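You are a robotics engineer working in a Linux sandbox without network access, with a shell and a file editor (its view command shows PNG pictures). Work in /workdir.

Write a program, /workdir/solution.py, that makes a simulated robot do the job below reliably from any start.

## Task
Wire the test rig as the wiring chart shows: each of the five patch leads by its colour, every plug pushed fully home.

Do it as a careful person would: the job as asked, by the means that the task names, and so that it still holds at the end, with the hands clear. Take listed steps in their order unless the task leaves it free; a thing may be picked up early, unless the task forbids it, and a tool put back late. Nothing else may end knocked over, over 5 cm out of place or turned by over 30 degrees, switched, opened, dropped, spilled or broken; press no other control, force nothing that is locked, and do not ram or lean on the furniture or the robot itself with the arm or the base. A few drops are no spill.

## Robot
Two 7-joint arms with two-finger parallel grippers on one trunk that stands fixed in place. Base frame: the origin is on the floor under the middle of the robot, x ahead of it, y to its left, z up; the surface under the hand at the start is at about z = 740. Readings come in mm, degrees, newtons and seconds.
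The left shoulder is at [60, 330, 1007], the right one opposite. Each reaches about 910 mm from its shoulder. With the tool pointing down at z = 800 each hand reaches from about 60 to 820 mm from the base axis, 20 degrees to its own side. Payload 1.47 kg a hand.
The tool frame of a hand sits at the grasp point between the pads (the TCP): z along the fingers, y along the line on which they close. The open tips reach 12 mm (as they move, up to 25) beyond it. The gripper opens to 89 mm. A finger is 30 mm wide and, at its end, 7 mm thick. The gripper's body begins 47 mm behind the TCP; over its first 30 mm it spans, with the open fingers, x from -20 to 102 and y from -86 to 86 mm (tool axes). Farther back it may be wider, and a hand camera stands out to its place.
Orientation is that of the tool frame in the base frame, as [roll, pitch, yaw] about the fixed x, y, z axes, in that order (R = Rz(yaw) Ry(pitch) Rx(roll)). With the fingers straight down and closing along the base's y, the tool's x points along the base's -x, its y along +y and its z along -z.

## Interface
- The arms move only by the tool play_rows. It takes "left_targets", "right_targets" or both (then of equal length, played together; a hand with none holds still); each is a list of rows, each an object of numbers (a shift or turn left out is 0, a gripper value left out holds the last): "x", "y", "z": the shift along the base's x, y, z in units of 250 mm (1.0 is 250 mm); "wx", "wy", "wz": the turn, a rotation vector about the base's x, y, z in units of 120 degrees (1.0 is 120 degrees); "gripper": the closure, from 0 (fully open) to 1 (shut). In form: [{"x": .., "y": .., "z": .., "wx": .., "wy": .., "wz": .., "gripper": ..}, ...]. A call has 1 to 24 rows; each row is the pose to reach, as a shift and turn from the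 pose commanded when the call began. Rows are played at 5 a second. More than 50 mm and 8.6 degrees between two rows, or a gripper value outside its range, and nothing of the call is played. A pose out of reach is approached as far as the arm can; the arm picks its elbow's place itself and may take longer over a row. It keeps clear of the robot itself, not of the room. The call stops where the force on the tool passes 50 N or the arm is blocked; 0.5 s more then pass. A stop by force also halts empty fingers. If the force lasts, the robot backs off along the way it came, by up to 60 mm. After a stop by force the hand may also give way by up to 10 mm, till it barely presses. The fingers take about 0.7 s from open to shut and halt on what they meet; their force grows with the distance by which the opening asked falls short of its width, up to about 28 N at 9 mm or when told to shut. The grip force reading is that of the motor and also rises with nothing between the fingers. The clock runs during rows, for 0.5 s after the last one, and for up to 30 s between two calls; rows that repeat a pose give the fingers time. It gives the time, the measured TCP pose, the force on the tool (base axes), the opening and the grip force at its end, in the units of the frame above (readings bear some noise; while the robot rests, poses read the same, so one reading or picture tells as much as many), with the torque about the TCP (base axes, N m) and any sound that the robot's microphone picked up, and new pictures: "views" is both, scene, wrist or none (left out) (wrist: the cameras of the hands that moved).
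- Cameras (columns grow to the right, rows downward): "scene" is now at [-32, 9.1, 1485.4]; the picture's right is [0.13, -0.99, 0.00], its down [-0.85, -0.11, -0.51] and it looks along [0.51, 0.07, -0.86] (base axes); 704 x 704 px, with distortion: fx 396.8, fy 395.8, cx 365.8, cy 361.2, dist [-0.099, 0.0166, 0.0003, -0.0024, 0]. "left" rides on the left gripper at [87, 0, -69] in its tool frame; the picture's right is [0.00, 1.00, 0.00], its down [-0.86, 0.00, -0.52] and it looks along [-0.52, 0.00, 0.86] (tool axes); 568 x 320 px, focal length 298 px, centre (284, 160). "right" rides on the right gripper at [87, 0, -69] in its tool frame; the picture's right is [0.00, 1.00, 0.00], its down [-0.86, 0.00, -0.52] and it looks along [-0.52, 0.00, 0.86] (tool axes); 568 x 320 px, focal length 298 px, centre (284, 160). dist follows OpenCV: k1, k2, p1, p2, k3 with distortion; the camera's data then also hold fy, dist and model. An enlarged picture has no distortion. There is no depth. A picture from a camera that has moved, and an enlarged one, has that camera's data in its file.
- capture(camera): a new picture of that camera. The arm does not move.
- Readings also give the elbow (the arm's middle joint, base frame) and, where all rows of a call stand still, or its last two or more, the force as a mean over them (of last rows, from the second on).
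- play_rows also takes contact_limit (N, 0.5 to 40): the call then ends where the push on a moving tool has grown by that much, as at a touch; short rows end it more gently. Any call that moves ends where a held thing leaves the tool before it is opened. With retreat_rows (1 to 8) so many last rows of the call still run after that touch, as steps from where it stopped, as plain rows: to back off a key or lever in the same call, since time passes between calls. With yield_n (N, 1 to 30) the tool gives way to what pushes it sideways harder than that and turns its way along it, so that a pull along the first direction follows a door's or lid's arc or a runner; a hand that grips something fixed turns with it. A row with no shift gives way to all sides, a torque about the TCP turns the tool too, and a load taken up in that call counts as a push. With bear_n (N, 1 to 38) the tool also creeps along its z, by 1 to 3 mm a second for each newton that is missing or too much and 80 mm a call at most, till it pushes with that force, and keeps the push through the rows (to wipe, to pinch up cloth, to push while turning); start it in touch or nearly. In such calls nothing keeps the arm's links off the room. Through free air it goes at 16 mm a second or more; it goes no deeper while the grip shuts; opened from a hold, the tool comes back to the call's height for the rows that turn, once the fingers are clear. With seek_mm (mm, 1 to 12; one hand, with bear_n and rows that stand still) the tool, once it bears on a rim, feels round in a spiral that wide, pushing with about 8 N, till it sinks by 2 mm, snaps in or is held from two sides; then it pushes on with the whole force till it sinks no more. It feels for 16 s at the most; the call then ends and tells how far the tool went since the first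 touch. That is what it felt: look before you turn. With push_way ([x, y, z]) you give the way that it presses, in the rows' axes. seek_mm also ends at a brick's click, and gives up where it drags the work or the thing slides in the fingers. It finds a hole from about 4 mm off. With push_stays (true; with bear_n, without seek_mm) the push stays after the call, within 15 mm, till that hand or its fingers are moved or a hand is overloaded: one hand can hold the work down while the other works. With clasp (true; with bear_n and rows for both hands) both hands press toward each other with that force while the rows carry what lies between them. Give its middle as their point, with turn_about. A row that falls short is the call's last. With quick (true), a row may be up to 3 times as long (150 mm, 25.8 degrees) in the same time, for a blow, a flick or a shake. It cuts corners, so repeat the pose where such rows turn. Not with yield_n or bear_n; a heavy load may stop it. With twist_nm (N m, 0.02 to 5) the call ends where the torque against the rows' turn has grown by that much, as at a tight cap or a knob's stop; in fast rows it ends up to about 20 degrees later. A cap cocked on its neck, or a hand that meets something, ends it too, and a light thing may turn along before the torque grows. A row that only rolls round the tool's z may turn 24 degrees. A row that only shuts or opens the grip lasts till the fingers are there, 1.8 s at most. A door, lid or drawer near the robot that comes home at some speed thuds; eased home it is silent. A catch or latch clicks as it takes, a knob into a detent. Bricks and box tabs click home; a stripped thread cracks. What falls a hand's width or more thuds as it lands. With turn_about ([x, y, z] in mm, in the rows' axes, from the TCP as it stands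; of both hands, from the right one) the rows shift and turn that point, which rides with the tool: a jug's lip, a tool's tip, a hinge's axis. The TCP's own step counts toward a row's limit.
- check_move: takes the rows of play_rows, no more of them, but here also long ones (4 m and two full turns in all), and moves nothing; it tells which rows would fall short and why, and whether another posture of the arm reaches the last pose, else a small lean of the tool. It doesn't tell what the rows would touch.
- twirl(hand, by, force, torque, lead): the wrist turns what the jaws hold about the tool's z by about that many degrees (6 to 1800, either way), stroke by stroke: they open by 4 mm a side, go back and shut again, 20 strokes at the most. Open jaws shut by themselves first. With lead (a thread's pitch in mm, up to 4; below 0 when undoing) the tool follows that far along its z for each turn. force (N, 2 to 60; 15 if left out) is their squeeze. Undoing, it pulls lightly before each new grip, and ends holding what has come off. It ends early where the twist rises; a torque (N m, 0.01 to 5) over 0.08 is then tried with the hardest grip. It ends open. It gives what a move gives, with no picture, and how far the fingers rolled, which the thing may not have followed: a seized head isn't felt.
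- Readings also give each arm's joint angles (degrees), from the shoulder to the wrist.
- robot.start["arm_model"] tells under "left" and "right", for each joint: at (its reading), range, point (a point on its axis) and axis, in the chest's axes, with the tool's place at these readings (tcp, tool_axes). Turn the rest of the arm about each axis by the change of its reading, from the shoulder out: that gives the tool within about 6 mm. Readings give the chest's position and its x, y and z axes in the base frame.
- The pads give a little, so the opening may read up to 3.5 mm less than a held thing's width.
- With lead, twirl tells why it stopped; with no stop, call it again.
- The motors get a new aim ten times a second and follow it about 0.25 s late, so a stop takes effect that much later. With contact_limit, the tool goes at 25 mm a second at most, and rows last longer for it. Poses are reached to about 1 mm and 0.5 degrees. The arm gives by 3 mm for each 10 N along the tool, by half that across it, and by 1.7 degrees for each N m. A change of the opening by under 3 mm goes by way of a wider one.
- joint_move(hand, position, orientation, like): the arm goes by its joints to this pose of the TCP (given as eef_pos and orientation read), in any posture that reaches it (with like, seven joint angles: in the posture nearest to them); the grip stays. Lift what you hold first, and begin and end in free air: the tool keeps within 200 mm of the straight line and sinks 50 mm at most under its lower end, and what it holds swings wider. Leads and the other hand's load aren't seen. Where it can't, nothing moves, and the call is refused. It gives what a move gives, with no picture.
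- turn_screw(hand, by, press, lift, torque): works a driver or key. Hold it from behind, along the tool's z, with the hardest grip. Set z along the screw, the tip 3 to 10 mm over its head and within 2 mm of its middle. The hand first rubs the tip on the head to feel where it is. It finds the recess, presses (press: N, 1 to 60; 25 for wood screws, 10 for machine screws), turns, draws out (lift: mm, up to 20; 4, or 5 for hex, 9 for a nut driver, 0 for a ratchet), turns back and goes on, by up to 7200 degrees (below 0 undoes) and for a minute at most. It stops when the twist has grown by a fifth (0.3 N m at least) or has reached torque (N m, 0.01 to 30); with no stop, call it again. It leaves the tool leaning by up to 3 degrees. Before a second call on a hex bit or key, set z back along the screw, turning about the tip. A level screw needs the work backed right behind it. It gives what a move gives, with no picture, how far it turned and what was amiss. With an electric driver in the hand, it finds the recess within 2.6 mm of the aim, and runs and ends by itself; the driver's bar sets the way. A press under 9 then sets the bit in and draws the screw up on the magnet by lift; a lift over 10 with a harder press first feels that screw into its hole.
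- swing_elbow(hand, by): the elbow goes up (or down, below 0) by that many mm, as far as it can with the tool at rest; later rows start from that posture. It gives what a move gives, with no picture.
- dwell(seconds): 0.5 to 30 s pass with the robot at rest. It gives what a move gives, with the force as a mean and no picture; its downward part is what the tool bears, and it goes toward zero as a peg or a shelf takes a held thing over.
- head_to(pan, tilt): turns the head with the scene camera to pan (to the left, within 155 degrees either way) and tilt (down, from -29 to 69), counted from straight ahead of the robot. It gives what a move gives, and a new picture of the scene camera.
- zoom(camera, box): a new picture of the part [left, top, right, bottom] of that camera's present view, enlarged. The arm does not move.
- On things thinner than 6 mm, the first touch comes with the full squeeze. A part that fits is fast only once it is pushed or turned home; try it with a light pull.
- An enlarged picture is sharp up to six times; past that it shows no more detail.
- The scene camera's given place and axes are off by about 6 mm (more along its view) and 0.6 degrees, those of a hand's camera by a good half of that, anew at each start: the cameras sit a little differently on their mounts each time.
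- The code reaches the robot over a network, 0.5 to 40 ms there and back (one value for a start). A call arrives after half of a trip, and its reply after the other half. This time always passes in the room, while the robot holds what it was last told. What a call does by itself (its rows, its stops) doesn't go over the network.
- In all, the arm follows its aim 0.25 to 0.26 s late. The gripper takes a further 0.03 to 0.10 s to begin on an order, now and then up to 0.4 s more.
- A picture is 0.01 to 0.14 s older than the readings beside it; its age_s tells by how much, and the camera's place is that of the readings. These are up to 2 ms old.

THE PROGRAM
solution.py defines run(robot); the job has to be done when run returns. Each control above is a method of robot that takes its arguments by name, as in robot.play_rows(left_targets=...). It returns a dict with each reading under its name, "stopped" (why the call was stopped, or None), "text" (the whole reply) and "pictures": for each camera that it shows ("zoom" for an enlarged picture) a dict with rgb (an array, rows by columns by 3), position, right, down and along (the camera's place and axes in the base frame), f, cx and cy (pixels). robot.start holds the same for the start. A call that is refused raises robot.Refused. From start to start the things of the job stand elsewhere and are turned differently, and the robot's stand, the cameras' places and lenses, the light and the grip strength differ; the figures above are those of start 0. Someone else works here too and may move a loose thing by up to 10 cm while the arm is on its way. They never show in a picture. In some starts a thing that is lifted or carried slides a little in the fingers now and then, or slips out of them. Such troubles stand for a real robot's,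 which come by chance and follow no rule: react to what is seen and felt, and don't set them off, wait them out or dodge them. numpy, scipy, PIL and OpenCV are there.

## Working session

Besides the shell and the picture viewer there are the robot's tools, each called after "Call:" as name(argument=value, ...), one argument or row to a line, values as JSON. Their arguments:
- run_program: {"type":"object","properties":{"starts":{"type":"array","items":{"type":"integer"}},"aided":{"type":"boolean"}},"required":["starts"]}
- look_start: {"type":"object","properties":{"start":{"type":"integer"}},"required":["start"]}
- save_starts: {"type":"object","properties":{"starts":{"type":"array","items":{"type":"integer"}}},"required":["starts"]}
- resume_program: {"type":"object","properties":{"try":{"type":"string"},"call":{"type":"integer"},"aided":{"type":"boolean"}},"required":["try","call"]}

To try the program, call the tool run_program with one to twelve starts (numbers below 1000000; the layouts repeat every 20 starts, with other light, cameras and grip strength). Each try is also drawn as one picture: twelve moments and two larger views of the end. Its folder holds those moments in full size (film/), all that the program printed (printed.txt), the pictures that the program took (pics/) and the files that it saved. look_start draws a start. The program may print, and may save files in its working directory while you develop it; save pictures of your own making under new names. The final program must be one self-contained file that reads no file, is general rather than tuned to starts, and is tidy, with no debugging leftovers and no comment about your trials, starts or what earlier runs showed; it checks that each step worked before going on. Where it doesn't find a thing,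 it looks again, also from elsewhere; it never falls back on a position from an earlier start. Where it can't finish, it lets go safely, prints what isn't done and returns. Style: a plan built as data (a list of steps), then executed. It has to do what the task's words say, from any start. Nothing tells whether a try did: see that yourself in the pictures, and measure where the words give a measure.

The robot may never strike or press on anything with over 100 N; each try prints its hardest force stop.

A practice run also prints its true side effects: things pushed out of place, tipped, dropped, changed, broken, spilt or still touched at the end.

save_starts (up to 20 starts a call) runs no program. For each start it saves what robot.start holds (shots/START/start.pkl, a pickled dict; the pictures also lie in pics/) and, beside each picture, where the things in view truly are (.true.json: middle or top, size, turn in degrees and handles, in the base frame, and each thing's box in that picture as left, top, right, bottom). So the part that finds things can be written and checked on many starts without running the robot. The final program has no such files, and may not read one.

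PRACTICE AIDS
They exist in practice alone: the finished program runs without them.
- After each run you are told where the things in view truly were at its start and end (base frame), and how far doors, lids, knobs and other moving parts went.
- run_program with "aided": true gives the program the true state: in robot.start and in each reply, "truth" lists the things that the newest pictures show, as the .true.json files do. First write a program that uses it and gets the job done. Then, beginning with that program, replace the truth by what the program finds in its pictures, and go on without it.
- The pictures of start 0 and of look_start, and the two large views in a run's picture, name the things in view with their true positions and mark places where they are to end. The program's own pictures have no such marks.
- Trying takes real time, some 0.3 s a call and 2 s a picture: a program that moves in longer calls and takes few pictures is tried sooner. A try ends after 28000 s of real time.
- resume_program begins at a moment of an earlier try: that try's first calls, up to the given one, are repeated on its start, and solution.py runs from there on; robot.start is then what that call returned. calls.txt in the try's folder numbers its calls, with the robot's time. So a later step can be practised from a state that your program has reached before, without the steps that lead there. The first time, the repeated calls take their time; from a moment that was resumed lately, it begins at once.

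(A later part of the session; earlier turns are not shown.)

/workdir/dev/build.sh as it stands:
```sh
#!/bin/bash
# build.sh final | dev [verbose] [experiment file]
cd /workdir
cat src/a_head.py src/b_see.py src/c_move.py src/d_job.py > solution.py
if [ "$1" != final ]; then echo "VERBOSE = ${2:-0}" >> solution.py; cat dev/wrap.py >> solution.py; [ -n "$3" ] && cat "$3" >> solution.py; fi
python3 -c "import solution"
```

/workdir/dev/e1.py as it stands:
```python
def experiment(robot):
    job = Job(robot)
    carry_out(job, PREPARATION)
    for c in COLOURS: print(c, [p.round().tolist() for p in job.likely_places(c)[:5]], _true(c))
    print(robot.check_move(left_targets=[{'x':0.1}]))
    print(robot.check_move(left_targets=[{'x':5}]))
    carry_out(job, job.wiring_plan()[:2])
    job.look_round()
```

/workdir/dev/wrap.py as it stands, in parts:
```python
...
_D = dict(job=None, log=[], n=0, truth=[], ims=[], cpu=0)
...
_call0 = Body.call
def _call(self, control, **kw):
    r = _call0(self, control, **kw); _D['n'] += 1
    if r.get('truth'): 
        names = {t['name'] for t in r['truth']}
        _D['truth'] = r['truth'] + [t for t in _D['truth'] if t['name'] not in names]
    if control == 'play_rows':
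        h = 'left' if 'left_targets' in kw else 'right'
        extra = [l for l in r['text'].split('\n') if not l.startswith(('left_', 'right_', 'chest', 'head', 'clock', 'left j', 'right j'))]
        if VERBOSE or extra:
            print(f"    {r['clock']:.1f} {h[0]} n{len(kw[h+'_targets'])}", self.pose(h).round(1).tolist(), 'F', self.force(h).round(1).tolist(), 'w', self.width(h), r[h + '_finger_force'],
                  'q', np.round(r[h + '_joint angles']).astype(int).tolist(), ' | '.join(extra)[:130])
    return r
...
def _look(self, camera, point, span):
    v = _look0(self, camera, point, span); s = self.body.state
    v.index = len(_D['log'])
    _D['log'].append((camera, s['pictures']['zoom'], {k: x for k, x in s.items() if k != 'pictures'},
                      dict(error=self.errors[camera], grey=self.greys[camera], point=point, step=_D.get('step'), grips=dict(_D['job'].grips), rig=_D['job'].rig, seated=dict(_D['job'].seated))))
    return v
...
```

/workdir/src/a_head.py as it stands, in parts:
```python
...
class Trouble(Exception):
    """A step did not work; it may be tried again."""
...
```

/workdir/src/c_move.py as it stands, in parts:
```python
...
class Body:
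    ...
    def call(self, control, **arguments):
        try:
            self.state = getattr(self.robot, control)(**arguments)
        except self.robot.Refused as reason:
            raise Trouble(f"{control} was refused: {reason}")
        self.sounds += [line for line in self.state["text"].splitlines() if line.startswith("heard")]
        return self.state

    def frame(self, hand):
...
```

Call:
run_program(
  starts=[0],
  aided=true,
)

```text
start 0: the program crashed; ended at 9 s after 8 calls; force stops 0; side effects: none; picture: runs/006_start0/film.png
truly, at the start (base frame, mm): red patch lead middle [458.0, 471.0, 748.0]; red banana plug middle [352.0, 485.0, 751.0], turned -87.0 degrees; red banana plug middle [354.0, 445.0, 751.0], turned -87.0 degrees; black patch lead middle [462.0, 394.0, 748.0]; black banana plug middle [356.0, 409.0, 751.0], turned -87.0 degrees; black banana plug middle [358.0, 369.0, 751.0], turned -87.0 degrees; green patch lead middle [466.0, 319.0, 748.0]; green banana plug middle [360.0, 333.0, 751.0], turned -87.0 degrees; green banana plug middle [362.0, 293.0, 751.0], turned -87.0 degrees; yellow patch lead middle [424.0, -240.0, 748.0]; yellow banana plug middle [321.0, -213.0, 751.0], turned -94.0 degrees; yellow banana plug middle [319.0, -253.0, 751.0], turned -94.0 degrees; blue patch lead middle [420.0, -316.0, 748.0]; blue banana plug middle [316.0, -289.0, 751.0], turned -94.0 degrees; blue banana plug middle [314.0, -329.0, 751.0], turned -94.0 degrees; test rig middle [470.0, 40.0, 783.0], turned -90.0 degrees
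truly, at the end (base frame, mm): red patch lead middle [458.0, 471.0, 748.0]; red banana plug middle [352.0, 485.0, 751.0], turned -87.0 degrees; red banana plug middle [354.0, 445.0, 751.0], turned -87.0 degrees; black patch lead middle [462.0, 394.0, 748.0]; black banana plug middle [356.0, 409.0, 751.0], turned -87.0 degrees; black banana plug middle [358.0, 369.0, 751.0], turned -87.0 degrees; green patch lead middle [466.0, 319.0, 748.0]; green banana plug middle [360.0, 333.0, 751.0], turned -87.0 degrees; green banana plug middle [362.0, 293.0, 751.0], turned -87.0 degrees; yellow patch lead middle [424.0, -240.0, 748.0]; yellow banana plug middle [321.0, -213.0, 751.0], turned -94.0 degrees; yellow banana plug middle [319.0, -253.0, 751.0], turned -94.0 degrees; blue patch lead middle [420.0, -316.0, 748.0]; blue banana plug middle [316.0, -289.0, 751.0], turned -94.0 degrees; blue banana plug middle [314.0, -329.0, 751.0], turned -94.0 degrees; white banana plug middle [309.0, -405.0, 751.0], turned -94.0 degrees
.63, 6.9, -0.46, 0.3, -0.19], 'right': [0.0, 0.0, 0.0, 0.0, 0.0, 0.0], 'left': [0.0, 0.0, 0.0, 0.0, 0.0, 0.0]} [('scene', 12)] {'scene': [173.0, 165.0, 146.0], 'right': [150.0, 150.0, 150.0], 'left': [150.0, 150.0, 150.0]}
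None call 6 == read_chart () cpu 4
  chart [594. 144. 741.] -0.7 {'SUPPLY +': 'red', 'BRIDGE DC +': 'red', 'SUPPLY EARTH': 'green', 'BRIDGE EARTH': 'green', 'BRIDGE OUT A': 'yellow', 'LOAD 10 OHM': 'yellow', 'BRIDGE OUT B': 'blue', 'LOAD COM': 'blue', 'SUPPLY -': 'black', 'BRIDGE DC -': 'black'}
None call 8 == calibrate ('left',) cpu 5
  rig [465.3  44.2 740.6] 0.28 {'scene': [0.0, 3.63, 6.9, -0.46, 0.3, -0.19], 'right': [0.0, 0.0, 0.0, 0.0, 0.0, 0.0], 'left': [0.0, 0.0, 0.0, 0.0, 0.0, 0.0]} [('scene', 12)] {'scene': [173.0, 165.0, 146.0], 'right': [150.0, 150.0, 150.0], 'left': [150.0, 150.0, 150.0]}
Traceback (most recent call last):
  File "solution.py", line 1089, in run
    try: (globals().get('experiment') or _run0)(robot)
         ~~~~~~~~~~~~~~~~~~~~~~~~~~~~~~~~~~~~~~^^^^^^^
  File "solution.py", line 1099, in experiment
    carry_out(job, PREPARATION)
    ~~~~~~~~~^^^^^^^^^^^^^^^^^^
  File "solution.py", line 985, in carry_out
    getattr(job, name)(*arguments)
    ~~~~~~~~~~~~~~~~~~^^^^^^^^^^^^
  File "solution.py", line 1066, in f
    try: r = f0(self, *a, **k)
             ~~^^^^^^^^^^^^^^^
  File "solution.py", line 756, in calibrate
    self.body.move(hand, self.eyes.aim(hand, point, distance, *np.multiply(angles, [side, side, 1])))
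    ~~~~~~~~~~~~~~^^^^^^^^^^^^^^^^^^^^^^^^^^^^^^^^^^^^^^^^^^^^^^^^^^^^^^^^^^^^^^^^^^^^^^^^^^^^^^^^^^^
  File "solution.py", line 596, in move
    held = self.holds(hand) and opening is None
           ~~~~~~~~~~^^^^^^
  File "solution.py", line 569, in holds
    return 6 < self.width(hand) < 20 and self.state[f"{hand}_finger_force"] > 12
               ~~~~~~~~~~^^^^^^
  File "solution.py", line 563, in width
    return self.state[f"{hand}_width"]
           ~~~~~~~~~~^^^^^^^^^^^^^^^^^
KeyError: 'left_width'

Traceback (most recent call last):
  File "solution.py", line 1091, in run
    _pickle.dump(_D['log'], open('log.pkl', 'wb'))
    ~~~~~~~~~~~~^^^^^^^^^^^^^^^^^^^^^^^^^^^^^^^^^^
_pickle.PicklingError: Can't pickle <class '<run_path>.Frame'>: import of module '<run_path>' failed
```

```bash
cd /workdir; python3 - <<'EOF'
c=open('/workdir/src/c_move.py').read()
c=c.replace('''            self.state = getattr(self.robot, control)(**arguments)
        except self.robot.Refused as reason:
            raise Trouble(f"{control} was refused: {reason}")
        self.sounds += [line for line in self.state["text"].splitlines() if line.startswith("heard")]
        return self.state
''','''            reply = getattr(self.robot, control)(**arguments)
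        except self.robot.Refused as reason:
            raise Trouble(f"{control} was refused: {reason}")
        self.sounds += [line for line in reply["text"].splitlines() if line.startswith("heard")]
        if "left_eef_pos" in reply:
            self.state = reply
        return reply
''')
open('/workdir/src/c_move.py','w').write(c)
w=open('dev/wrap.py').read()
w=w.replace("r = _call0(self, control, **kw); _D['n'] += 1","r = _D['reply'] = _call0(self, control, **kw); _D['n'] += 1")
w=w.replace("(camera, s['pictures']['zoom'],","(camera, _D['reply']['pictures']['zoom'],")
w=w.replace("grips=dict(_D['job'].grips), rig=_D['job'].rig,","grips={k: tuple(g) for k, g in _D['job'].grips.items()}, rig=_D['job'].rig and tuple(_D['job'].rig), truth=_D['truth'],")
open('dev/wrap.py','w').write(w)
EOF
dev/build.sh dev 1 dev/e1.py
```

```text
(no output)
```

Call:
run_program(
  starts=[0],
  aided=true,
)

```text
start 0: the program ran to its end; ended at 234 s after 160 calls; force stops 2, the hardest at 66 N; side effects: none; picture: runs/007_start0/film.png
truly, at the start (base frame, mm): red patch lead middle [458.0, 471.0, 748.0]; red banana plug middle [352.0, 485.0, 751.0], turned -87.0 degrees; red banana plug middle [354.0, 445.0, 751.0], turned -87.0 degrees; black patch lead middle [462.0, 394.0, 748.0]; black banana plug middle [356.0, 409.0, 751.0], turned -87.0 degrees; black banana plug middle [358.0, 369.0, 751.0], turned -87.0 degrees; green patch lead middle [466.0, 319.0, 748.0]; green banana plug middle [360.0, 333.0, 751.0], turned -87.0 degrees; green banana plug middle [362.0, 293.0, 751.0], turned -87.0 degrees; yellow patch lead middle [424.0, -240.0, 748.0]; yellow banana plug middle [321.0, -213.0, 751.0], turned -94.0 degrees; yellow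 banana plug middle [319.0, -253.0, 751.0], turned -94.0 degrees; blue patch lead middle [420.0, -316.0, 748.0]; blue banana plug middle [316.0, -289.0, 751.0], turned -94.0 degrees; blue banana plug middle [314.0, -329.0, 751.0], turned -94.0 degrees; test rig middle [470.0, 40.0, 783.0], turned -90.0 degrees
truly, at the end (base frame, mm): red patch lead middle [458.0, 471.0, 748.0]; red banana plug middle [352.0, 485.0, 751.0], turned -87.0 degrees; red banana plug middle [354.0, 445.0, 751.0], turned -87.0 degrees; black patch lead middle [462.0, 394.0, 748.0]; black banana plug middle [356.0, 409.0, 751.0], turned -87.0 degrees; black banana plug middle [358.0, 369.0, 751.0], turned -87.0 degrees; green patch lead middle [466.0, 319.0, 748.0]; green banana plug middle [360.0, 333.0, 751.0], turned -87.0 degrees; green banana plug middle [362.0, 293.0, 751.0], turned -87.0 degrees; yellow patch lead middle [425.0, -41.0, 900.0]; yellow banana plug middle [457.0, -124.0, 934.0], turned 153.0 degrees; yellow banana plug middle [375.0, -52.0, 757.0], turned 97.0 degrees; blue patch lead middle [420.0, -316.0, 748.0]; blue banana plug middle [316.0, -289.0, 751.0], turned -94.0 degrees; blue banana plug middle [314.0, -329.0, 751.0], turned -94.0 degrees; first lead tray middle [430.0, 393.0, 744.0], turned -87.0 degrees
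: 2, the hardest at 66 N | stopped in row 6 (right hand): the force on the tool changed by as much as was asked; the c
    228.4 r n3 [467.2, -2.4, 858.4, 1.0, -0.5, -43.5] F [-0.7, 0.4, -1.3] w 12.6 28.1 q [113, 27, -73, 137, -55, 7, -78] stops so far: 2, the hardest at 66 N
  grip #41 c[487.5, -0.3, 840.5] psi -34 tilt 0.3 roll -29 [0.43 0.64] true [([490.0, -2.0, 842.0], 91.0, 2)] held [-4.5  1.9 24.8] slant 46.2 anchors [[0.0, 0.0, 0.0], [0.0, 0.0, 0.0]]
  after BRIDGE OUT A [4.876e+02 1.000e-01 7.956e+02] [([490.0, -2.0, 842.0], 91.0, 2), ([343.0, 111.0, 753.0], -3.0, 68)]
connect ['yellow', 'BRIDGE OUT A']: the yellow plug cannot be made out in the fingers
228.4 call 149 == recover () cpu 60
    230.4 r n2 [467.4, -2.5, 858.2, 1.1, -0.5, -43.5] F [-0.2, -0.2, -0.2] w 24.1 0.0 q [113, 27, -73, 137, -55, 7, -78] stops so far: 2, the hardest at 66 N
    231.8 r n4 [425.1, -3.8, 902.1, 1.2, -0.4, -43.4] F [0.2, 1.1, -0.3] w 24.1 0.1 q [145, 16, -99, 141, -57, 20, -80] stops so far: 2, the hardest at 66 N
231.8 call 151 == look_round () cpu 60
    233.7 r n16 [418.6, -118.7, 990.7, 0.2, 17.6, -27.5] F [-0.1, 0.2, 0.8] w 24.1 0.1 q [175, 37, -144, 153, 41, 31, -175] right hand out of reach, approached as far as the arm can: row 7 (row 7: joint 1, 7 at its end (1 is at the shoulder); short by 18
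Traceback (most recent call last):
  File "solution.py", line 1091, in run
    try: (globals().get('experiment') or _run0)(robot)
         ~~~~~~~~~~~~~~~~~~~~~~~~~~~~~~~~~~~~~~^^^^^^^
  File "solution.py", line 1106, in experiment
    job.look_round()
    ~~~~~~~~~~~~~~^^
  File "solution.py", line 1068, in f
    try: r = f0(self, *a, **k)
             ~~^^^^^^^^^^^^^^^
  File "solution.py", line 774, in look_round
    self.stand_by(hand)
    ~~~~~~~~~~~~~^^^^^^
  File "solution.py", line 704, in stand_by
    self.travel(hand, pose)
    ~~~~~~~~~~~^^^^^^^^^^^^
  File "solution.py", line 697, in travel
    self.body.move(hand, *[p for p in route[:2] if p[2] > TRAVEL_Z - 1 and
    ~~~~~~~~~~~~~~^^^^^^^^^^^^^^^^^^^^^^^^^^^^^^^^^^^^^^^^^^^^^^^^^^^^^^^^
  File "solution.py", line 610, in move
    raise Trouble(f"the {hand} hand did not arrive: {self.state['stopped']}")
<run_path>.Trouble: the right hand did not arrive: None

calls 152 pictures 43 cpu 60
```

```bash
cd /workdir; sed 's/stops so far: [0-9]*, the hardest at [0-9]* N//' runs/007_start0/printed.txt | cut -c1-260
```

```text
    1.4 l n4 [331.8, 449.5, 1062.7, -0.1, -0.1, -0.2] F [-0.4, 0.2, -0.9] w 88.9 0.1 q [46, -57, -41, 130, -34, 98, -165] 
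    4.7 r n10 [329.4, -448.4, 1060.9, -0.0, 0.0, 0.0] F [-0.3, -0.8, -0.3] w 88.8 0.1 q [36, -51, -38, 132, -28, 93, -171] 
4.7 call 2 == find_rig () cpu 2
  rig [465.3  44.  740.6] 0.29 {'scene': [0.0, 3.63, 6.93, -0.46, 0.32, -0.2], 'right': [0.0, 0.0, 0.0, 0.0, 0.0, 0.0], 'left': [0.0, 0.0, 0.0, 0.0, 0.0, 0.0]} [('scene', 12)] {'scene': [173.0, 165.0, 146.0], 'right': [150.0, 150.0, 150.0], 'left': [150.0, 150
8.3 call 6 == read_chart () cpu 4
  chart [594. 144. 741.] -0.7 {'SUPPLY +': 'red', 'BRIDGE DC +': 'red', 'SUPPLY EARTH': 'green', 'BRIDGE EARTH': 'green', 'BRIDGE OUT A': 'yellow', 'LOAD 10 OHM': 'yellow', 'BRIDGE OUT B': 'blue', 'LOAD COM': 'blue', 'SUPPLY -': 'black', 'BRIDGE DC -': 'black'
8.3 call 8 == calibrate ('left',) cpu 5
    13.0 l n13 [460.3, 160.9, 993.0, 69.8, 0.1, 31.0] F [0.9, 0.3, 0.4] w 88.9 0.1 q [60, -6, -50, 121, 27, 72, -111] 
    15.8 l n11 [516.8, 13.6, 981.7, 9.1, -0.2, 40.3] F [0.9, -0.2, 0.3] w 88.9 0.1 q [31, 60, -29, 29, 47, 129, -145] left hand out of reach, approached as far as the arm can: row 10 (row 10: the arm is stretched; short by 7.0 mm and 3.0 degrees)
  rig [465.3  44.  740.6] 0.29 {'scene': [0.0, 3.63, 6.93, -0.46, 0.32, -0.2], 'right': [0.0, 0.0, 0.0, 0.0, 0.0, 0.0], 'left': [0.0, 0.0, 0.0, 0.0, 0.0, 0.0]} [('scene', 12), ('left', 6)] {'scene': [173.0, 165.0, 146.0], 'right': [150.0, 150.0, 150.0], 'left'
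calibrate ['left']: the left hand did not arrive: None
15.8 call 11 == recover () cpu 6
15.8 call 11 == calibrate ('left',) cpu 6
    18.2 l n9 [463.9, 159.5, 997.7, 70.4, 0.2, 31.2] F [0.6, 0.6, 0.5] w 88.9 0.1 q [62, -6, -52, 120, 27, 72, -110] 
    21.1 l n11 [518.1, 16.2, 981.5, 9.3, 0.0, 40.7] F [-0.6, 1.4, 0.0] w 88.9 0.1 q [29, 63, -29, 22, 49, 132, -142] left hand out of reach, approached as far as the arm can: row 10 (row 10: the arm is stretched; short by 7.0 mm and 3.0 degrees)
  rig [465.3  44.  740.6] 0.29 {'scene': [0.0, 3.63, 6.93, -0.46, 0.32, -0.2], 'right': [0.0, 0.0, 0.0, 0.0, 0.0, 0.0], 'left': [0.0, 0.0, 0.0, 0.0, 0.0, 0.0]} [('scene', 12), ('left', 6), ('left', 6)] {'scene': [173.0, 165.0, 146.0], 'right': [150.0, 150.0, 1
calibrate ['left']: the left hand did not arrive: None
21.1 call 14 == recover () cpu 6
21.1 call 14 == calibrate ('right',) cpu 6
    25.0 r n13 [462.9, -73.1, 995.2, -69.8, 0.3, 30.9] F [-0.5, 0.6, -0.1] w 88.8 0.0 q [52, 0, -33, 117, 34, 68, -105] 
    26.9 r n11 [503.8, -39.4, 992.4, -49.1, 0.8, 36.7] F [-5.0, -2.9, -0.4] w 88.8 0.0 q [42, 22, -29, 91, 43, 90, -126]  | stopped in row 6 (right hand): the force on the tool passed its limit at 60 N (the readings
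  rig [465.3  44.  740.6] 0.29 {'scene': [0.0, 3.63, 6.93, -0.46, 0.32, -0.2], 'right': [0.0, 0.0, 0.0, 0.0, 0.0, 0.0], 'left': [0.0, 0.0, 0.0, 0.0, 0.0, 0.0]} [('scene', 12), ('left', 6), ('left', 6), ('right', 7)] {'scene': [173.0, 165.0, 146.0], 'right': [1
calibrate ['right']: the right hand did not arrive: stopped in row 6 (right hand): the force on the tool passed its limit at 60 N (the readings are from after the stop) (hand on the other arm); the commanded pose is now the measured one
26.9 call 17 == recover () cpu 6
26.9 call 17 == calibrate ('right',) cpu 6
    28.2 r n4 [464.6, -71.1, 996.9, -69.2, 0.2, 30.8] F [-0.2, 0.5, -0.3] w 88.8 0.1 q [50, 0, -31, 116, 34, 69, -106] 
    30.6 r n11 [513.1, -3.1, 992.5, -38.4, 4.1, 36.8] F [2.5, 2.2, 3.0] w 86.8 0.2 q [40, 29, -26, 80, 44, 95, -132] right hand out of reach, approached as far as the arm can: row 8 (row 8: the arm would meet the other arm; short by 9.0 mm and 4.0
  rig [465.3  44.  740.6] 0.29 {'scene': [0.0, 3.63, 6.93, -0.46, 0.32, -0.2], 'right': [0.0, 0.0, 0.0, 0.0, 0.0, 0.0], 'left': [0.0, 0.0, 0.0, 0.0, 0.0, 0.0]} [('scene', 12), ('left', 6), ('left', 6), ('right', 7), ('right', 8)] {'scene': [173.0, 165.0, 146.0
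calibrate ['right']: the right hand did not arrive: stopped in row 8 (left hand): the force on the tool passed its limit at 66 N (the readings are from after the stop) (hand on the other arm); the commanded pose is now the measured one
30.6 call 20 == recover () cpu 6
30.6 call 20 == look_round () cpu 6
    35.4 l n17 [400.0, 410.1, 907.7, -0.3, -48.4, -1.4] F [-0.3, -0.8, 0.8] w 88.7 0.2 q [-118, 86, 97, 131, -35, 80, -169] 
    39.5 r n18 [407.2, -324.8, 910.2, -0.0, 50.1, 0.2] F [0.8, -0.8, 0.5] w 86.2 0.1 q [65, -67, -85, 141, -19, 62, -175] 
red [[349.0, 449.0, 752.0], [520.0, 102.0, 752.0]] [([352.0, 485.0, 751.0], -87.0, 90), ([354.0, 445.0, 751.0], -87.0, 90)]
green [[357.0, 337.0, 752.0], [320.0, -209.0, 752.0], [574.0, -71.0, 752.0], [445.0, 59.0, 752.0], [459.0, 210.0, 752.0]] [([360.0, 333.0, 751.0], -87.0, 90), ([362.0, 293.0, 751.0], -87.0, 90)]
yellow [[323.0, -210.0, 752.0]] [([321.0, -213.0, 751.0], -94.0, 90), ([319.0, -253.0, 751.0], -94.0, 90)]
blue [[315.0, -285.0, 752.0]] [([316.0, -289.0, 751.0], -94.0, 90), ([314.0, -329.0, 751.0], -94.0, 90)]
black [[677.0, -562.0, 752.0], [349.0, 411.0, 752.0], [635.0, 545.0, 752.0], [462.0, 416.0, 752.0], [609.0, 657.0, 752.0]] [([356.0, 409.0, 751.0], -87.0, 90), ([358.0, 369.0, 751.0], -87.0, 90)]
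{'stopped': None, 'text': 'every row is in reach', 'every row is in reach': '', 'truth': [{'name': 'red patch lead', 'centre': [458.0, 471.0, 748.0], 'corners': [[381.0, 446.0, 751.0], [524.0, 462.0, 747.0], [517.0, 493.0, 747.0], [379.0, 487.0, 751.0]], 'top_
{'stopped': None, 'text': 'left hand would fall short: row 1 (row 1: joint 7 at its end (1 is at the shoulder); short by 923.0 mm and 0.0 degrees; no clear posture reaches the last pose from here)', 'left hand would fall short': 'row 1 (row 1: joint 7 at its e
39.5 call 24 == connect ('yellow', 'LOAD 10 OHM') cpu 23
    62.1 r n10 [267.9, -291.4, 989.4, -0.1, 0.0, 9.5] F [-0.9, -0.9, -0.3] w 86.2 0.0 q [61, -60, -36, 148, -24, 95, -137] 
    63.3 r n3 [267.5, -156.4, 990.1, -0.0, -0.5, 10.2] F [0.4, 0.3, -0.1] w 86.2 0.0 q [76, -41, -32, 142, -13, 82, -126] 
  stereo #10 yellow [323.0, -210.0, 752.0] true [([321.0, -213.0, 751.0], -94.0, 90), ([319.0, -253.0, 751.0], -94.0, 90)]
     found c[326.2, -212.9, 752.1] psi -4 tilt 94.1 roll 4 [0.49, 0.81]
     found c[324.1, -253.7, 749.2] psi -3 tilt 87.3 roll 9 [0.46, 0.78]
    71.3 r n12 [383.7, -258.6, 795.8, -3.5, 0.6, 57.5] F [-0.1, 0.4, 0.2] w 24.6 0.0 q [142, -53, -128, 104, -17, 98, -148] 
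    72.6 r n3 [349.6, -258.0, 774.5, -4.5, 7.0, 58.0] F [-0.2, 0.3, 0.5] w 24.6 0.1 q [136, -53, -127, 113, -17, 91, -152] 
    73.3 r n1 [348.6, -258.0, 773.4, -4.5, 7.0, 58.0] F [0.0, 0.2, -0.4] w 24.6 0.1 q [136, -53, -127, 113, -17, 91, -152] 
    74.3 r n4 [347.5, -257.8, 772.8, -4.5, 7.2, 58.0] F [-0.6, 0.3, 0.5] w 24.6 0.1 q [136, -53, -127, 113, -17, 91, -152]  | stopped in row 2 (right hand): the force on the tool changed by as much as was asked; the c
    75.6 r n2 [347.5, -257.9, 772.8, -4.5, 7.3, 57.9] F [0.1, 0.1, 0.2] w 13.0 27.9 q [136, -53, -127, 113, -17, 91, -152] 
  take right pose [344.0, -255.0, 768.0, -3.0, 0.0, 57.0] refit c[320.6, -252.4, 750.6] psi -5 tilt 88.0 roll 2 [0.77] true [([318.0, -253.0, 752.0], -94.0, 90)] nominal [-6.7  0.  23.9] held [-6.   0.  32.5] w 13.0
    81.0 r n24 [265.4, -69.3, 1063.5, -0.1, 0.3, -0.1] F [-0.2, -0.1, -0.4] w 13.0 28.1 q [79, -32, -21, 128, -11, 82, -117] 
    82.5 r n5 [249.4, -29.8, 1058.1, -0.1, 0.1, -0.0] F [-0.4, 0.2, -0.0] w 13.0 27.9 q [81, -26, -19, 125, -8, 79, -114] 
    85.8 r n10 [250.1, -32.0, 940.9, -0.1, 0.1, -0.0] F [0.7, 0.6, -0.3] w 12.9 28.2 q [81, -23, -22, 142, -10, 59, -114] 
    88.9 r n12 [435.0, -120.1, 869.9, 0.1, -0.3, -30.0] F [0.4, -0.6, 0.2] w 12.9 28.1 q [52, -9, -22, 151, -60, 20, -97] 
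  grip #13 c[454.0, -119.2, 842.4] psi 6 tilt 5.3 roll 7 [0.81 0.36] true [([454.0, -120.0, 840.0], -90.0, 6)] held [-4.4  1.  30.9] slant 54.7 anchors [[0.0, 0.0, 0.0], [0.0, 0.0, 0.0]]
    90.8 r n2 [434.8, -121.0, 851.4, 1.2, 0.2, -35.1] F [-1.2, 0.1, 2.3] w 12.9 27.9 q [48, -6, -20, 151, -84, 17, -75] 
    91.5 r n1 [434.6, -120.7, 852.3, 0.7, 0.3, -35.6] F [0.5, 1.2, 1.0] w 12.9 27.6 q [49, -6, -20, 151, -84, 17, -74] 
    92.3 r n1 [434.8, -122.1, 852.3, 0.7, 0.2, -35.1] F [0.1, -0.5, -0.3] w 12.9 27.5 q [48, -6, -20, 151, -83, 17, -75] 
    93.0 r n1 [434.8, -121.5, 852.8, 1.1, 0.2, -35.4] F [0.0, 0.5, -0.8] w 12.9 27.7 q [48, -6, -20, 151, -84, 17, -74] 
    94.2 r n8 [434.6, -121.7, 851.3, 1.1, 0.2, -35.5] F [0.2, 0.0, 0.3] w 12.9 27.9 q [48, -6, -20, 151, -85, 17, -74]  | stopped in row 3 (right hand): the force on the tool changed by as much as was asked; the c
    95.1 r n2 [434.7, -122.3, 866.7, 1.2, 0.2, -35.5] F [-0.7, -0.2, -1.1] w 12.9 28.4 q [48, -9, -20, 152, -79, 18, -80] 
  grip #15 c[455.9, -120.9, 841.2] psi 42 tilt 0.3 roll 34 [0.82 0.38] true [([456.0, -122.0, 838.0], -89.0, 1)] held [-4.2  0.9 30.7] slant 54.3 anchors [[0.0, 0.0, 0.0], [0.0, 0.0, 0.0]]
    97.3 r n2 [435.8, -121.2, 852.6, 0.5, 0.6, -35.4] F [0.5, -0.5, 0.6] w 12.9 27.8 q [48, -6, -20, 151, -84, 17, -74] 
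    98.2 r n1 [434.5, -121.7, 852.0, 0.8, 0.3, -35.7] F [0.4, -0.4, -0.4] w 12.9 28.0 q [48, -6, -20, 151, -85, 17, -73] 
    99.0 r n1 [435.3, -120.7, 852.1, 0.9, 0.3, -35.7] F [0.2, 0.1, -0.2] w 12.9 28.2 q [48, -5, -20, 151, -85, 17, -73] 
    99.7 r n1 [434.3, -121.8, 852.1, 0.9, 0.4, -35.7] F [-0.8, 0.6, 0.2] w 12.9 27.6 q [48, -6, -20, 151, -85, 17, -73] 
    100.4 r n1 [435.4, -120.7, 851.9, 0.8, 0.3, -35.7] F [-0.1, -0.3, 0.1] w 12.9 27.9 q [48, -5, -20, 151, -85, 17, -73] 
    101.1 r n1 [434.7, -122.0, 852.3, 0.9, 0.9, -35.6] F [0.4, -0.1, -0.7] w 12.9 28.2 q [48, -6, -20, 151, -86, 16, -73] 
    102.3 r n7 [434.9, -122.0, 851.2, 0.9, 0.9, -35.7] F [0.0, -0.6, -0.5] w 12.9 27.7 q [48, -6, -20, 151, -86, 16, -72]  | stopped in row 3 (right hand): the force on the tool changed by as much as was asked; the c
    103.2 r n2 [433.7, -120.4, 866.3, 0.9, 0.3, -35.7] F [0.7, -1.2, 0.8] w 12.9 28.2 q [48, -9, -19, 152, -80, 18, -79] 
  grip #17 c[454.9, -119.1, 841.0] psi 103 tilt 0.5 roll 6 [0.8  0.37] true [([455.0, -120.0, 838.0], -89.0, 1)] held [-4.2  0.9 30.5] slant 54.4 anchors [[0.0, 0.0, 0.0], [0.0, 0.0, 0.0]]
    105.0 r n2 [435.6, -122.5, 851.8, 0.9, 0.3, -35.7] F [0.3, 0.7, 0.6] w 12.9 27.6 q [47, -6, -19, 151, -85, 17, -73] 
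    105.8 r n1 [435.5, -121.6, 853.0, 1.4, 0.9, -35.6] F [0.4, 0.6, 0.3] w 12.9 28.3 q [47, -6, -20, 151, -86, 16, -73] 
    106.5 r n1 [434.7, -121.3, 852.0, 1.5, 0.8, -35.7] F [-0.7, -0.4, -0.6] w 12.9 27.2 q [47, -6, -20, 151, -86, 16, -73] 
    107.2 r n1 [435.9, -122.2, 853.0, 1.4, 0.9, -35.6] F [-0.2, -0.8, 0.4] w 12.9 27.6 q [47, -6, -20, 151, -86, 16, -73] 
    107.9 r n1 [434.6, -121.4, 852.2, 1.4, 0.8, -35.6] F [-0.1, 0.1, -0.3] w 12.9 27.8 q [47, -6, -20, 151, -86, 16, -73] 
    108.7 r n1 [434.6, -122.3, 851.2, 0.9, 0.8, -35.6] F [0.6, -0.6, 0.2] w 12.9 28.7 q [47, -6, -19, 151, -86, 16, -72] 
    109.7 r n7 [435.0, -121.9, 851.1, 0.9, 0.8, -35.7] F [-0.7, 0.2, 0.7] w 12.9 28.5 q [47, -5, -19, 151, -86, 16, -72]  | stopped in row 2 (right hand): the force on the tool changed by as much as was asked; the c
    110.6 r n2 [434.6, -121.1, 866.7, 1.4, 0.8, -35.6] F [0.2, -0.4, -1.0] w 12.9 27.8 q [47, -9, -19, 152, -80, 17, -79] 
  after LOAD 10 OHM [ 456.2 -120.1  795.6] [([346.0, 4.0, 758.0], -139.0, 53), ([456.0, -120.0, 838.0], -89.0, 1)]
connect ['yellow', 'LOAD 10 OHM']: the yellow plug does not enter LOAD 10 OHM
110.6 call 66 == recover () cpu 35
    111.7 r n2 [434.8, -121.0, 866.9, 1.5, 0.8, -35.1] F [0.2, -0.1, 0.2] w 23.8 0.0 q [48, -9, -19, 152, -78, 17, -81] 
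    113.0 r n4 [399.4, -122.8, 915.7, 1.5, 0.9, -35.2] F [-0.5, 0.5, 0.0] w 23.8 0.0 q [52, -25, -17, 158, -62, 28, -95] 
113.0 call 68 == connect ('yellow', 'LOAD 10 OHM') cpu 35
    115.3 r n8 [272.6, -111.4, 990.6, 0.3, 0.2, 9.7] F [-0.4, 0.0, -0.8] w 23.8 0.0 q [74, -31, -27, 138, -6, 77, -128] 
    117.3 r n3 [269.0, 15.3, 990.2, -0.3, -0.1, 9.8] F [-0.2, 0.3, -0.7] w 23.8 0.0 q [80, -10, -24, 122, 4, 72, -125] 
  stereo #19 yellow [326.0, -31.0, 761.0] true [([340.0, -16.0, 757.0], -75.0, 54), ([457.0, -127.0, 809.0], -33.0, 63)]
     found c[344.1, -15.9, 756.0] psi 9 tilt 50.4 roll -6 [0.6, 0.76]
    122.2 r n7 [366.5, -7.6, 828.9, 8.9, -0.1, 20.8] F [-0.6, -1.4, -0.9] w 23.8 0.1 q [72, 22, -33, 114, 24, 68, -164] 
    123.5 r n3 [347.6, -14.1, 791.1, 9.4, 1.6, 19.4] F [-0.4, -0.1, -0.9] w 23.8 0.1 q [72, 22, -31, 122, 27, 58, -166] 
    124.2 r n1 [350.9, -14.5, 791.2, 9.4, 1.7, 19.3] F [0.3, 0.0, 0.3] w 23.8 0.1 q [71, 22, -31, 121, 27, 59, -167] 
    124.9 r n1 [349.7, -14.6, 791.3, 9.4, 1.6, 19.3] F [-0.1, 0.2, 0.0] w 23.8 0.0 q [72, 22, -31, 122, 27, 58, -167] 
    126.2 r n4 [346.1, -15.8, 782.8, 9.3, 1.6, 19.8] F [-0.5, 0.6, 0.1] w 23.8 0.1 q [71, 23, -30, 122, 28, 58, -167] 
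    127.4 r n2 [346.1, -15.8, 782.9, 9.3, 1.6, 19.8] F [0.1, 0.1, 0.1] w 13.3 28.5 q [71, 23, -30, 122, 28, 58, -167] 
  take right pose [348.0, -15.0, 783.0, 9.0, -0.0, 20.0] refit c[342.4, -14.7, 755.3] psi 8 tilt 49.5 roll -8 [0.93] true [([339.0, -16.0, 757.0], -81.0, 54)] nominal [-6.7  0.  23.9] held [-7.6  0.  24.6] w 13.3
    132.1 r n21 [250.7, -31.6, 1059.8, -0.2, -0.1, -0.1] F [-0.3, -0.4, -0.1] w 13.3 28.3 q [81, -26, -18, 125, -8, 80, -114] 
    134.7 r n10 [251.7, -29.7, 940.6, -0.3, -0.2, -0.1] F [-0.7, -0.4, -0.3] w 13.3 27.4 q [81, -22, -22, 142, -9, 59, -114] 
    137.8 r n13 [437.8, -121.5, 862.4, 0.3, 0.1, -29.7] F [-0.3, 0.3, 0.2] w 13.3 27.7 q [53, -7, -24, 151, -62, 18, -96] 
  grip #22 c[457.5, -120.2, 838.9] psi 2 tilt 27.9 roll 1 [0.82 0.36] true [([455.0, -121.0, 836.0], -90.0, 29)] held [-8.   1.2 28.5] slant 32.4 anchors [[0.0, 0.0, 0.0], [0.0, 0.0, 0.0]]
    141.2 r n4 [426.6, -121.6, 839.3, 0.5, 0.5, -57.7] F [-0.7, 0.4, 0.1] w 13.3 27.7 q [55, -3, -14, 156, -122, 41, -26] 
    141.9 r n1 [427.5, -121.4, 837.9, 0.5, 0.5, -57.7] F [-1.9, -0.4, 1.6] w 13.3 28.1 q [55, -2, -13, 156, -122, 41, -26] 
    142.9 r n7 [427.8, -121.2, 837.9, 0.5, 0.5, -57.7] F [-1.0, -0.2, 1.1] w 13.3 27.9 q [55, -2, -14, 156, -122, 41, -26]  | stopped in row 2 (right hand): the force on the tool changed by as much as was asked; the c
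    143.8 r n2 [428.3, -122.0, 853.5, 0.5, 0.5, -57.6] F [-0.6, 0.6, -0.4] w 13.3 27.6 q [54, -6, -14, 157, -120, 40, -30] 
  grip #24 c[455.6, -120.8, 836.7] psi 14 tilt 2.4 roll 12 [0.34 0.76] true [([456.0, -122.0, 839.0], -90.0, 1)] held [-3.   0.9 30.5] slant 30.0 anchors [[0.0, 0.0, 0.0], [0.0, 0.0, 0.0]]
    145.6 r n2 [428.3, -120.6, 843.5, -0.3, 1.3, -59.9] F [0.0, -0.6, -0.6] w 12.5 28.2 q [55, -2, -12, 157, -122, 44, -24] 
    146.3 r n1 [428.2, -121.2, 840.9, -0.8, 1.3, -59.9] F [0.2, -0.9, -0.2] w 12.5 27.9 q [55, -2, -12, 157, -121, 44, -24] 
    147.0 r n1 [428.2, -121.3, 842.0, -0.3, 1.3, -59.9] F [-0.7, 0.0, -0.7] w 12.5 27.5 q [55, -2, -12, 157, -122, 44, -24] 
    148.7 r n7 [427.3, -120.7, 837.1, -0.3, 0.8, -60.0] F [-0.2, -1.0, 0.1] w 12.5 28.4 q [55, -1, -12, 157, -122, 44, -23]  | stopped in row 6 (right hand): the force on the tool changed by as much as was asked; the c
    149.8 r n3 [428.4, -122.0, 857.3, -0.4, 0.8, -59.9] F [0.6, -0.2, -0.3] w 12.5 28.1 q [54, -6, -12, 157, -119, 43, -28] 
  grip #26 c[455.6, -120.2, 841.1] psi -9 tilt 2.5 roll -8 [0.38 0.76] true [([456.0, -122.0, 843.0], -91.0, 1)] held [-2.2  1.7 30.3] slant 27.6 anchors [[0.0, 0.0, 0.0], [0.0, 0.0, 0.0]]
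    151.7 r n2 [427.9, -121.1, 841.2, 0.5, 1.1, -62.3] F [-0.1, -0.3, 0.4] w 12.5 28.3 q [55, -1, -11, 158, -124, 47, -21] 
    152.4 r n1 [428.4, -122.7, 841.4, 0.5, 0.2, -62.4] F [1.3, 0.7, 0.4] w 12.5 28.0 q [55, -1, -11, 158, -124, 47, -22] 
    153.1 r n1 [428.1, -121.6, 842.5, 0.4, 0.2, -62.3] F [-0.3, -0.6, 0.1] w 12.5 27.7 q [55, -2, -11, 158, -123, 47, -22] 
    153.8 r n1 [428.2, -122.6, 841.5, 0.4, 0.2, -62.4] F [0.2, -0.2, -0.1] w 12.5 27.6 q [55, -1, -11, 158, -124, 47, -22] 
    155.5 r n7 [429.1, -122.2, 836.1, 0.5, 0.7, -62.3] F [0.8, 0.4, 0.3] w 12.5 27.8 q [55, 0, -11, 157, -125, 47, -20]  | stopped in row 5 (right hand): the force on the tool changed by as much as was asked; the c
    156.7 r n3 [427.7, -121.3, 856.8, 0.1, 0.5, -62.7] F [-0.1, 0.2, 0.3] w 12.5 28.3 q [55, -5, -11, 158, -121, 47, -25] 
  after LOAD 10 OHM [ 456.2 -120.1  795.6] [([456.0, -121.0, 844.0], -90.0, 2), ([445.0, -66.0, 802.0], 4.0, 90)]
connect ['yellow', 'LOAD 10 OHM']: the yellow plug does not enter LOAD 10 OHM
156.7 call 103 == recover () cpu 40
    158.2 r n2 [427.8, -121.4, 856.9, 0.2, 0.4, -62.7] F [0.0, 0.3, 0.0] w 24.0 0.0 q [55, -5, -11, 158, -121, 47, -25] 
    159.7 r n5 [375.0, -121.9, 883.5, 0.2, 0.4, -62.7] F [0.2, 0.4, -0.2] w 24.0 0.1 q [58, -18, -5, 166, -108, 49, -35] 
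159.7 call 105 == connect ('yellow', 'BRIDGE OUT A') cpu 40
    162.8 r n13 [270.8, -111.7, 990.9, 0.0, 0.3, 10.2] F [-0.1, -0.7, -0.4] w 24.0 0.0 q [82, -34, -34, 138, -10, 78, -123] 
    164.0 r n3 [270.9, 19.7, 990.4, -0.0, -0.3, 10.2] F [-0.1, -0.2, 0.2] w 24.0 0.1 q [91, -10, -34, 121, 3, 73, -124] 
  stereo #28 yellow [326.0, -31.0, 761.0] true [([408.0, -115.0, 802.0], 38.0, 90), ([440.0, -67.0, 807.0], 30.0, 100)]
     found c[410.2, -115.2, 803.2] psi -46 tilt 101.8 roll -20 [0.81, 0.86]
  after BRIDGE OUT A [4.876e+02 1.000e-01 7.956e+02] [([408.0, -115.0, 802.0], 38.0, 90), ([440.0, -67.0, 807.0], 30.0, 100)]
connect ['yellow', 'BRIDGE OUT A']: no hand can take the yellow plug
164.0 call 109 == recover () cpu 43
164.0 call 109 == connect ('yellow', 'BRIDGE OUT A') cpu 43
    173.7 r n7 [268.7, -289.9, 991.4, -0.1, 0.1, 9.8] F [1.3, 0.6, -0.3] w 24.0 0.1 q [64, -62, -37, 147, -25, 96, -135] 
    174.9 r n3 [268.6, -158.0, 990.2, 0.1, -0.3, 10.0] F [-0.3, 0.8, 0.5] w 24.0 0.0 q [79, -42, -34, 142, -15, 82, -124] 
  stereo #30 yellow [323.0, -210.0, 752.0] true [([408.0, -115.0, 802.0], 38.0, 90), ([440.0, -67.0, 807.0], 30.0, 100)]
174.9 call 113 == look_round () cpu 48
    179.1 r n10 [404.7, -324.7, 907.7, -0.1, 50.2, -0.2] F [0.3, -1.4, -0.2] w 24.0 0.0 q [66, -83, -84, 141, -34, 68, -163] 
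    184.6 r n10 [418.6, -156.1, 991.1, 0.1, -0.1, 10.1] F [0.3, 0.7, -0.8] w 24.0 0.1 q [108, -31, -71, 118, -23, 82, -133] 
    185.8 r n3 [419.6, -23.3, 989.8, 0.0, -0.2, 10.2] F [1.4, -0.4, -0.5] w 24.0 0.1 q [148, -26, -98, 104, -18, 80, -125] 
  stereo #34 yellow [474.0, -74.0, 752.0] true [([408.0, -115.0, 802.0], 38.0, 90), ([440.0, -67.0, 807.0], 30.0, 100)]
     found c[442.6, -66.9, 806.4] psi -70 tilt 118.8 roll -25 [0.8, 0.84]
     found c[410.9, -114.6, 799.7] psi -54 tilt 78.7 roll -2 [0.65, 0.7]
    194.7 r n15 [443.7, -161.2, 859.7, -54.0, 0.2, 48.4] F [0.1, 0.1, 0.9] w 24.0 0.0 q [122, -41, -112, 122, 7, 64, -118] 
    195.9 r n3 [422.6, -131.6, 830.0, -52.7, 0.7, 48.9] F [0.1, 0.1, 0.7] w 24.0 0.1 q [126, -44, -113, 126, 6, 57, -118] 
    196.6 r n1 [424.0, -133.6, 831.0, -52.8, 0.7, 48.9] F [0.0, -0.1, 0.2] w 24.0 0.0 q [125, -43, -113, 126, 6, 58, -118] 
    198.1 r n5 [418.0, -126.2, 823.1, -52.7, 0.8, 48.5] F [-0.6, 0.3, -0.3] w 24.0 0.1 q [127, -43, -114, 127, 6, 55, -118] 
    199.2 r n2 [418.2, -127.4, 823.1, -52.6, 0.7, 48.5] F [-0.3, 0.0, 0.6] w 13.0 28.3 q [126, -43, -114, 127, 6, 56, -118] 
  take right pose [420.0, -127.0, 825.0, -54.0, 0.0, 49.0] refit c[409.7, -115.0, 798.8] psi -53 tilt 78.7 roll -3 [0.8] true [([408.0, -114.0, 802.0], 37.0, 90)] nominal [-10.2   0.   25.9] held [-9.8  0.  24.7] w 13.0
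    204.6 r n24 [318.4, -9.4, 1061.5, 0.2, 0.1, -0.1] F [0.3, -0.4, 0.6] w 12.6 27.5 q [106, -20, -46, 115, -15, 80, -116] 
    206.7 r n8 [250.4, 90.0, 1060.0, 0.2, 0.1, 0.0] F [-0.1, 0.3, 0.2] w 12.6 28.0 q [112, -5, -45, 106, -4, 78, -112] 
    210.0 r n10 [250.3, 88.7, 939.8, -0.3, -0.1, -0.0] F [0.1, -0.6, -0.1] w 12.6 28.0 q [109, 0, -43, 122, 0, 58, -114] 
    213.4 r n14 [466.8, -1.0, 861.9, 0.3, -0.0, -30.2] F [-0.3, 0.7, 0.4] w 12.6 27.7 q [92, 14, -50, 133, -34, 18, -106] 
  grip #37 c[481.4, 0.2, 840.2] psi 0 tilt 13.1 roll 1 [0.38 0.79] true [([484.0, 0.0, 841.0], 91.0, 12)] held [-3.8  1.1 23.9] slant 46.7 anchors [[0.0, 0.0, 0.0], [-0.3, -4.2, 0.0]]
    215.3 r n2 [468.4, -1.9, 844.8, 0.5, -0.0, -43.0] F [0.4, -0.2, -0.5] w 12.6 27.5 q [111, 30, -71, 136, -53, 4, -78] 
    216.1 r n1 [468.7, -0.1, 844.3, 1.1, 0.1, -43.4] F [-0.2, -0.1, -0.5] w 12.6 28.5 q [111, 31, -72, 136, -53, 3, -77] 
    216.8 r n1 [468.4, -0.8, 844.3, 1.2, 0.1, -43.4] F [0.4, -0.6, 0.2] w 12.6 27.6 q [112, 31, -72, 137, -54, 3, -77] 
    217.5 r n1 [468.2, -0.8, 843.8, 0.6, 0.0, -42.9] F [0.1, 0.2, -0.8] w 12.6 27.9 q [111, 30, -71, 136, -53, 4, -78] 
    218.2 r n1 [468.9, -1.4, 844.7, 0.5, 0.0, -43.4] F [-0.6, -0.1, -0.3] w 12.6 27.3 q [111, 31, -72, 136, -53, 3, -77] 
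    220.0 r n7 [468.6, -1.3, 838.8, 1.0, -0.5, -43.5] F [-0.3, 0.2, 0.7] w 12.6 28.0 q [111, 32, -71, 136, -54, 2, -77]  | stopped in row 6 (right hand): the force on the tool changed by as much as was asked; the c
    221.1 r n3 [468.4, -1.5, 858.8, 1.1, -0.0, -43.4] F [-0.1, -0.6, 0.3] w 12.6 28.1 q [113, 27, -73, 137, -54, 6, -79] 
  grip #39 c[488.7, 0.8, 840.9] psi -61 tilt 0.8 roll 32 [0.44 0.7 ] true [([490.0, -1.0, 843.0], 91.0, 2)] held [-4.5  1.9 24.8] slant 46.2 anchors [[0.0, 0.0, 0.0], [0.0, 0.0, 0.0]]
    223.3 r n2 [467.7, -1.4, 844.8, 1.1, -0.5, -43.5] F [0.1, -0.2, 0.6] w 12.6 28.3 q [112, 30, -72, 136, -54, 4, -77] 
    224.0 r n1 [466.8, -3.0, 844.9, 1.6, -0.5, -44.0] F [0.8, -0.1, -0.7] w 12.6 26.9 q [113, 32, -73, 137, -55, 2, -76] 
    224.9 r n1 [467.5, -1.2, 844.9, 1.6, -0.5, -43.4] F [-0.2, 0.4, 0.3] w 12.6 28.1 q [112, 31, -72, 137, -55, 3, -77] 
    225.6 r n1 [467.3, -2.2, 844.5, 1.6, -1.0, -44.0] F [-0.1, 0.4, 0.1] w 12.6 27.6 q [112, 32, -73, 137, -55, 3, -77] 
    227.3 r n7 [467.0, -2.0, 838.7, 1.6, -0.9, -44.0] F [-0.7, -0.4, 0.9] w 12.6 27.4 q [112, 33, -72, 137, -55, 2, -76]  | stopped in row 6 (right hand): the force on the tool changed by as much as was asked; the c
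    228.4 r n3 [467.2, -2.4, 858.4, 1.0, -0.5, -43.5] F [-0.7, 0.4, -1.3] w 12.6 28.1 q [113, 27, -73, 137, -55, 7, -78] 
  grip #41 c[487.5, -0.3, 840.5] psi -34 tilt 0.3 roll -29 [0.43 0.64] true [([490.0, -2.0, 842.0], 91.0, 2)] held [-4.5  1.9 24.8] slant 46.2 anchors [[0.0, 0.0, 0.0], [0.0, 0.0, 0.0]]
  after BRIDGE OUT A [4.876e+02 1.000e-01 7.956e+02] [([490.0, -2.0, 842.0], 91.0, 2), ([343.0, 111.0, 753.0], -3.0, 68)]
connect ['yellow', 'BRIDGE OUT A']: the yellow plug cannot be made out in the fingers
228.4 call 149 == recover () cpu 60
    230.4 r n2 [467.4, -2.5, 858.2, 1.1, -0.5, -43.5] F [-0.2, -0.2, -0.2] w 24.1 0.0 q [113, 27, -73, 137, -55, 7, -78] 
    231.8 r n4 [425.1, -3.8, 902.1, 1.2, -0.4, -43.4] F [0.2, 1.1, -0.3] w 24.1 0.1 q [145, 16, -99, 141, -57, 20, -80] 
231.8 call 151 == look_round () cpu 60
    233.7 r n16 [418.6, -118.7, 990.7, 0.2, 17.6, -27.5] F [-0.1, 0.2, 0.8] w 24.1 0.1 q [175, 37, -144, 153, 41, 31, -175] right hand out of reach, approached as far as the arm can: row 7 (row 7: joint 1, 7 at its end (1 is at the shoulder); short by 18
Traceback (most recent call last):
  File "solution.py", line 1091, in run
    try: (globals().get('experiment') or _run0)(robot)
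         ~~~~~~~~~~~~~~~~~~~~~~~~~~~~~~~~~~~~~~^^^^^^^
  File "solution.py", line 1106, in experiment
    job.look_round()
    ~~~~~~~~~~~~~~^^
  File "solution.py", line 1068, in f
    try: r = f0(self, *a, **k)
             ~~^^^^^^^^^^^^^^^
  File "solution.py", line 774, in look_round
    self.stand_by(hand)
    ~~~~~~~~~~~~~^^^^^^
  File "solution.py", line 704, in stand_by
    self.travel(hand, pose)
    ~~~~~~~~~~~^^^^^^^^^^^^
  File "solution.py", line 697, in travel
    self.body.move(hand, *[p for p in route[:2] if p[2] > TRAVEL_Z - 1 and
    ~~~~~~~~~~~~~~^^^^^^^^^^^^^^^^^^^^^^^^^^^^^^^^^^^^^^^^^^^^^^^^^^^^^^^^
  File "solution.py", line 610, in move
    raise Trouble(f"the {hand} hand did not arrive: {self.state['stopped']}")
<run_path>.Trouble: the right hand did not arrive: None

calls 152 pictures 43 cpu 60
```

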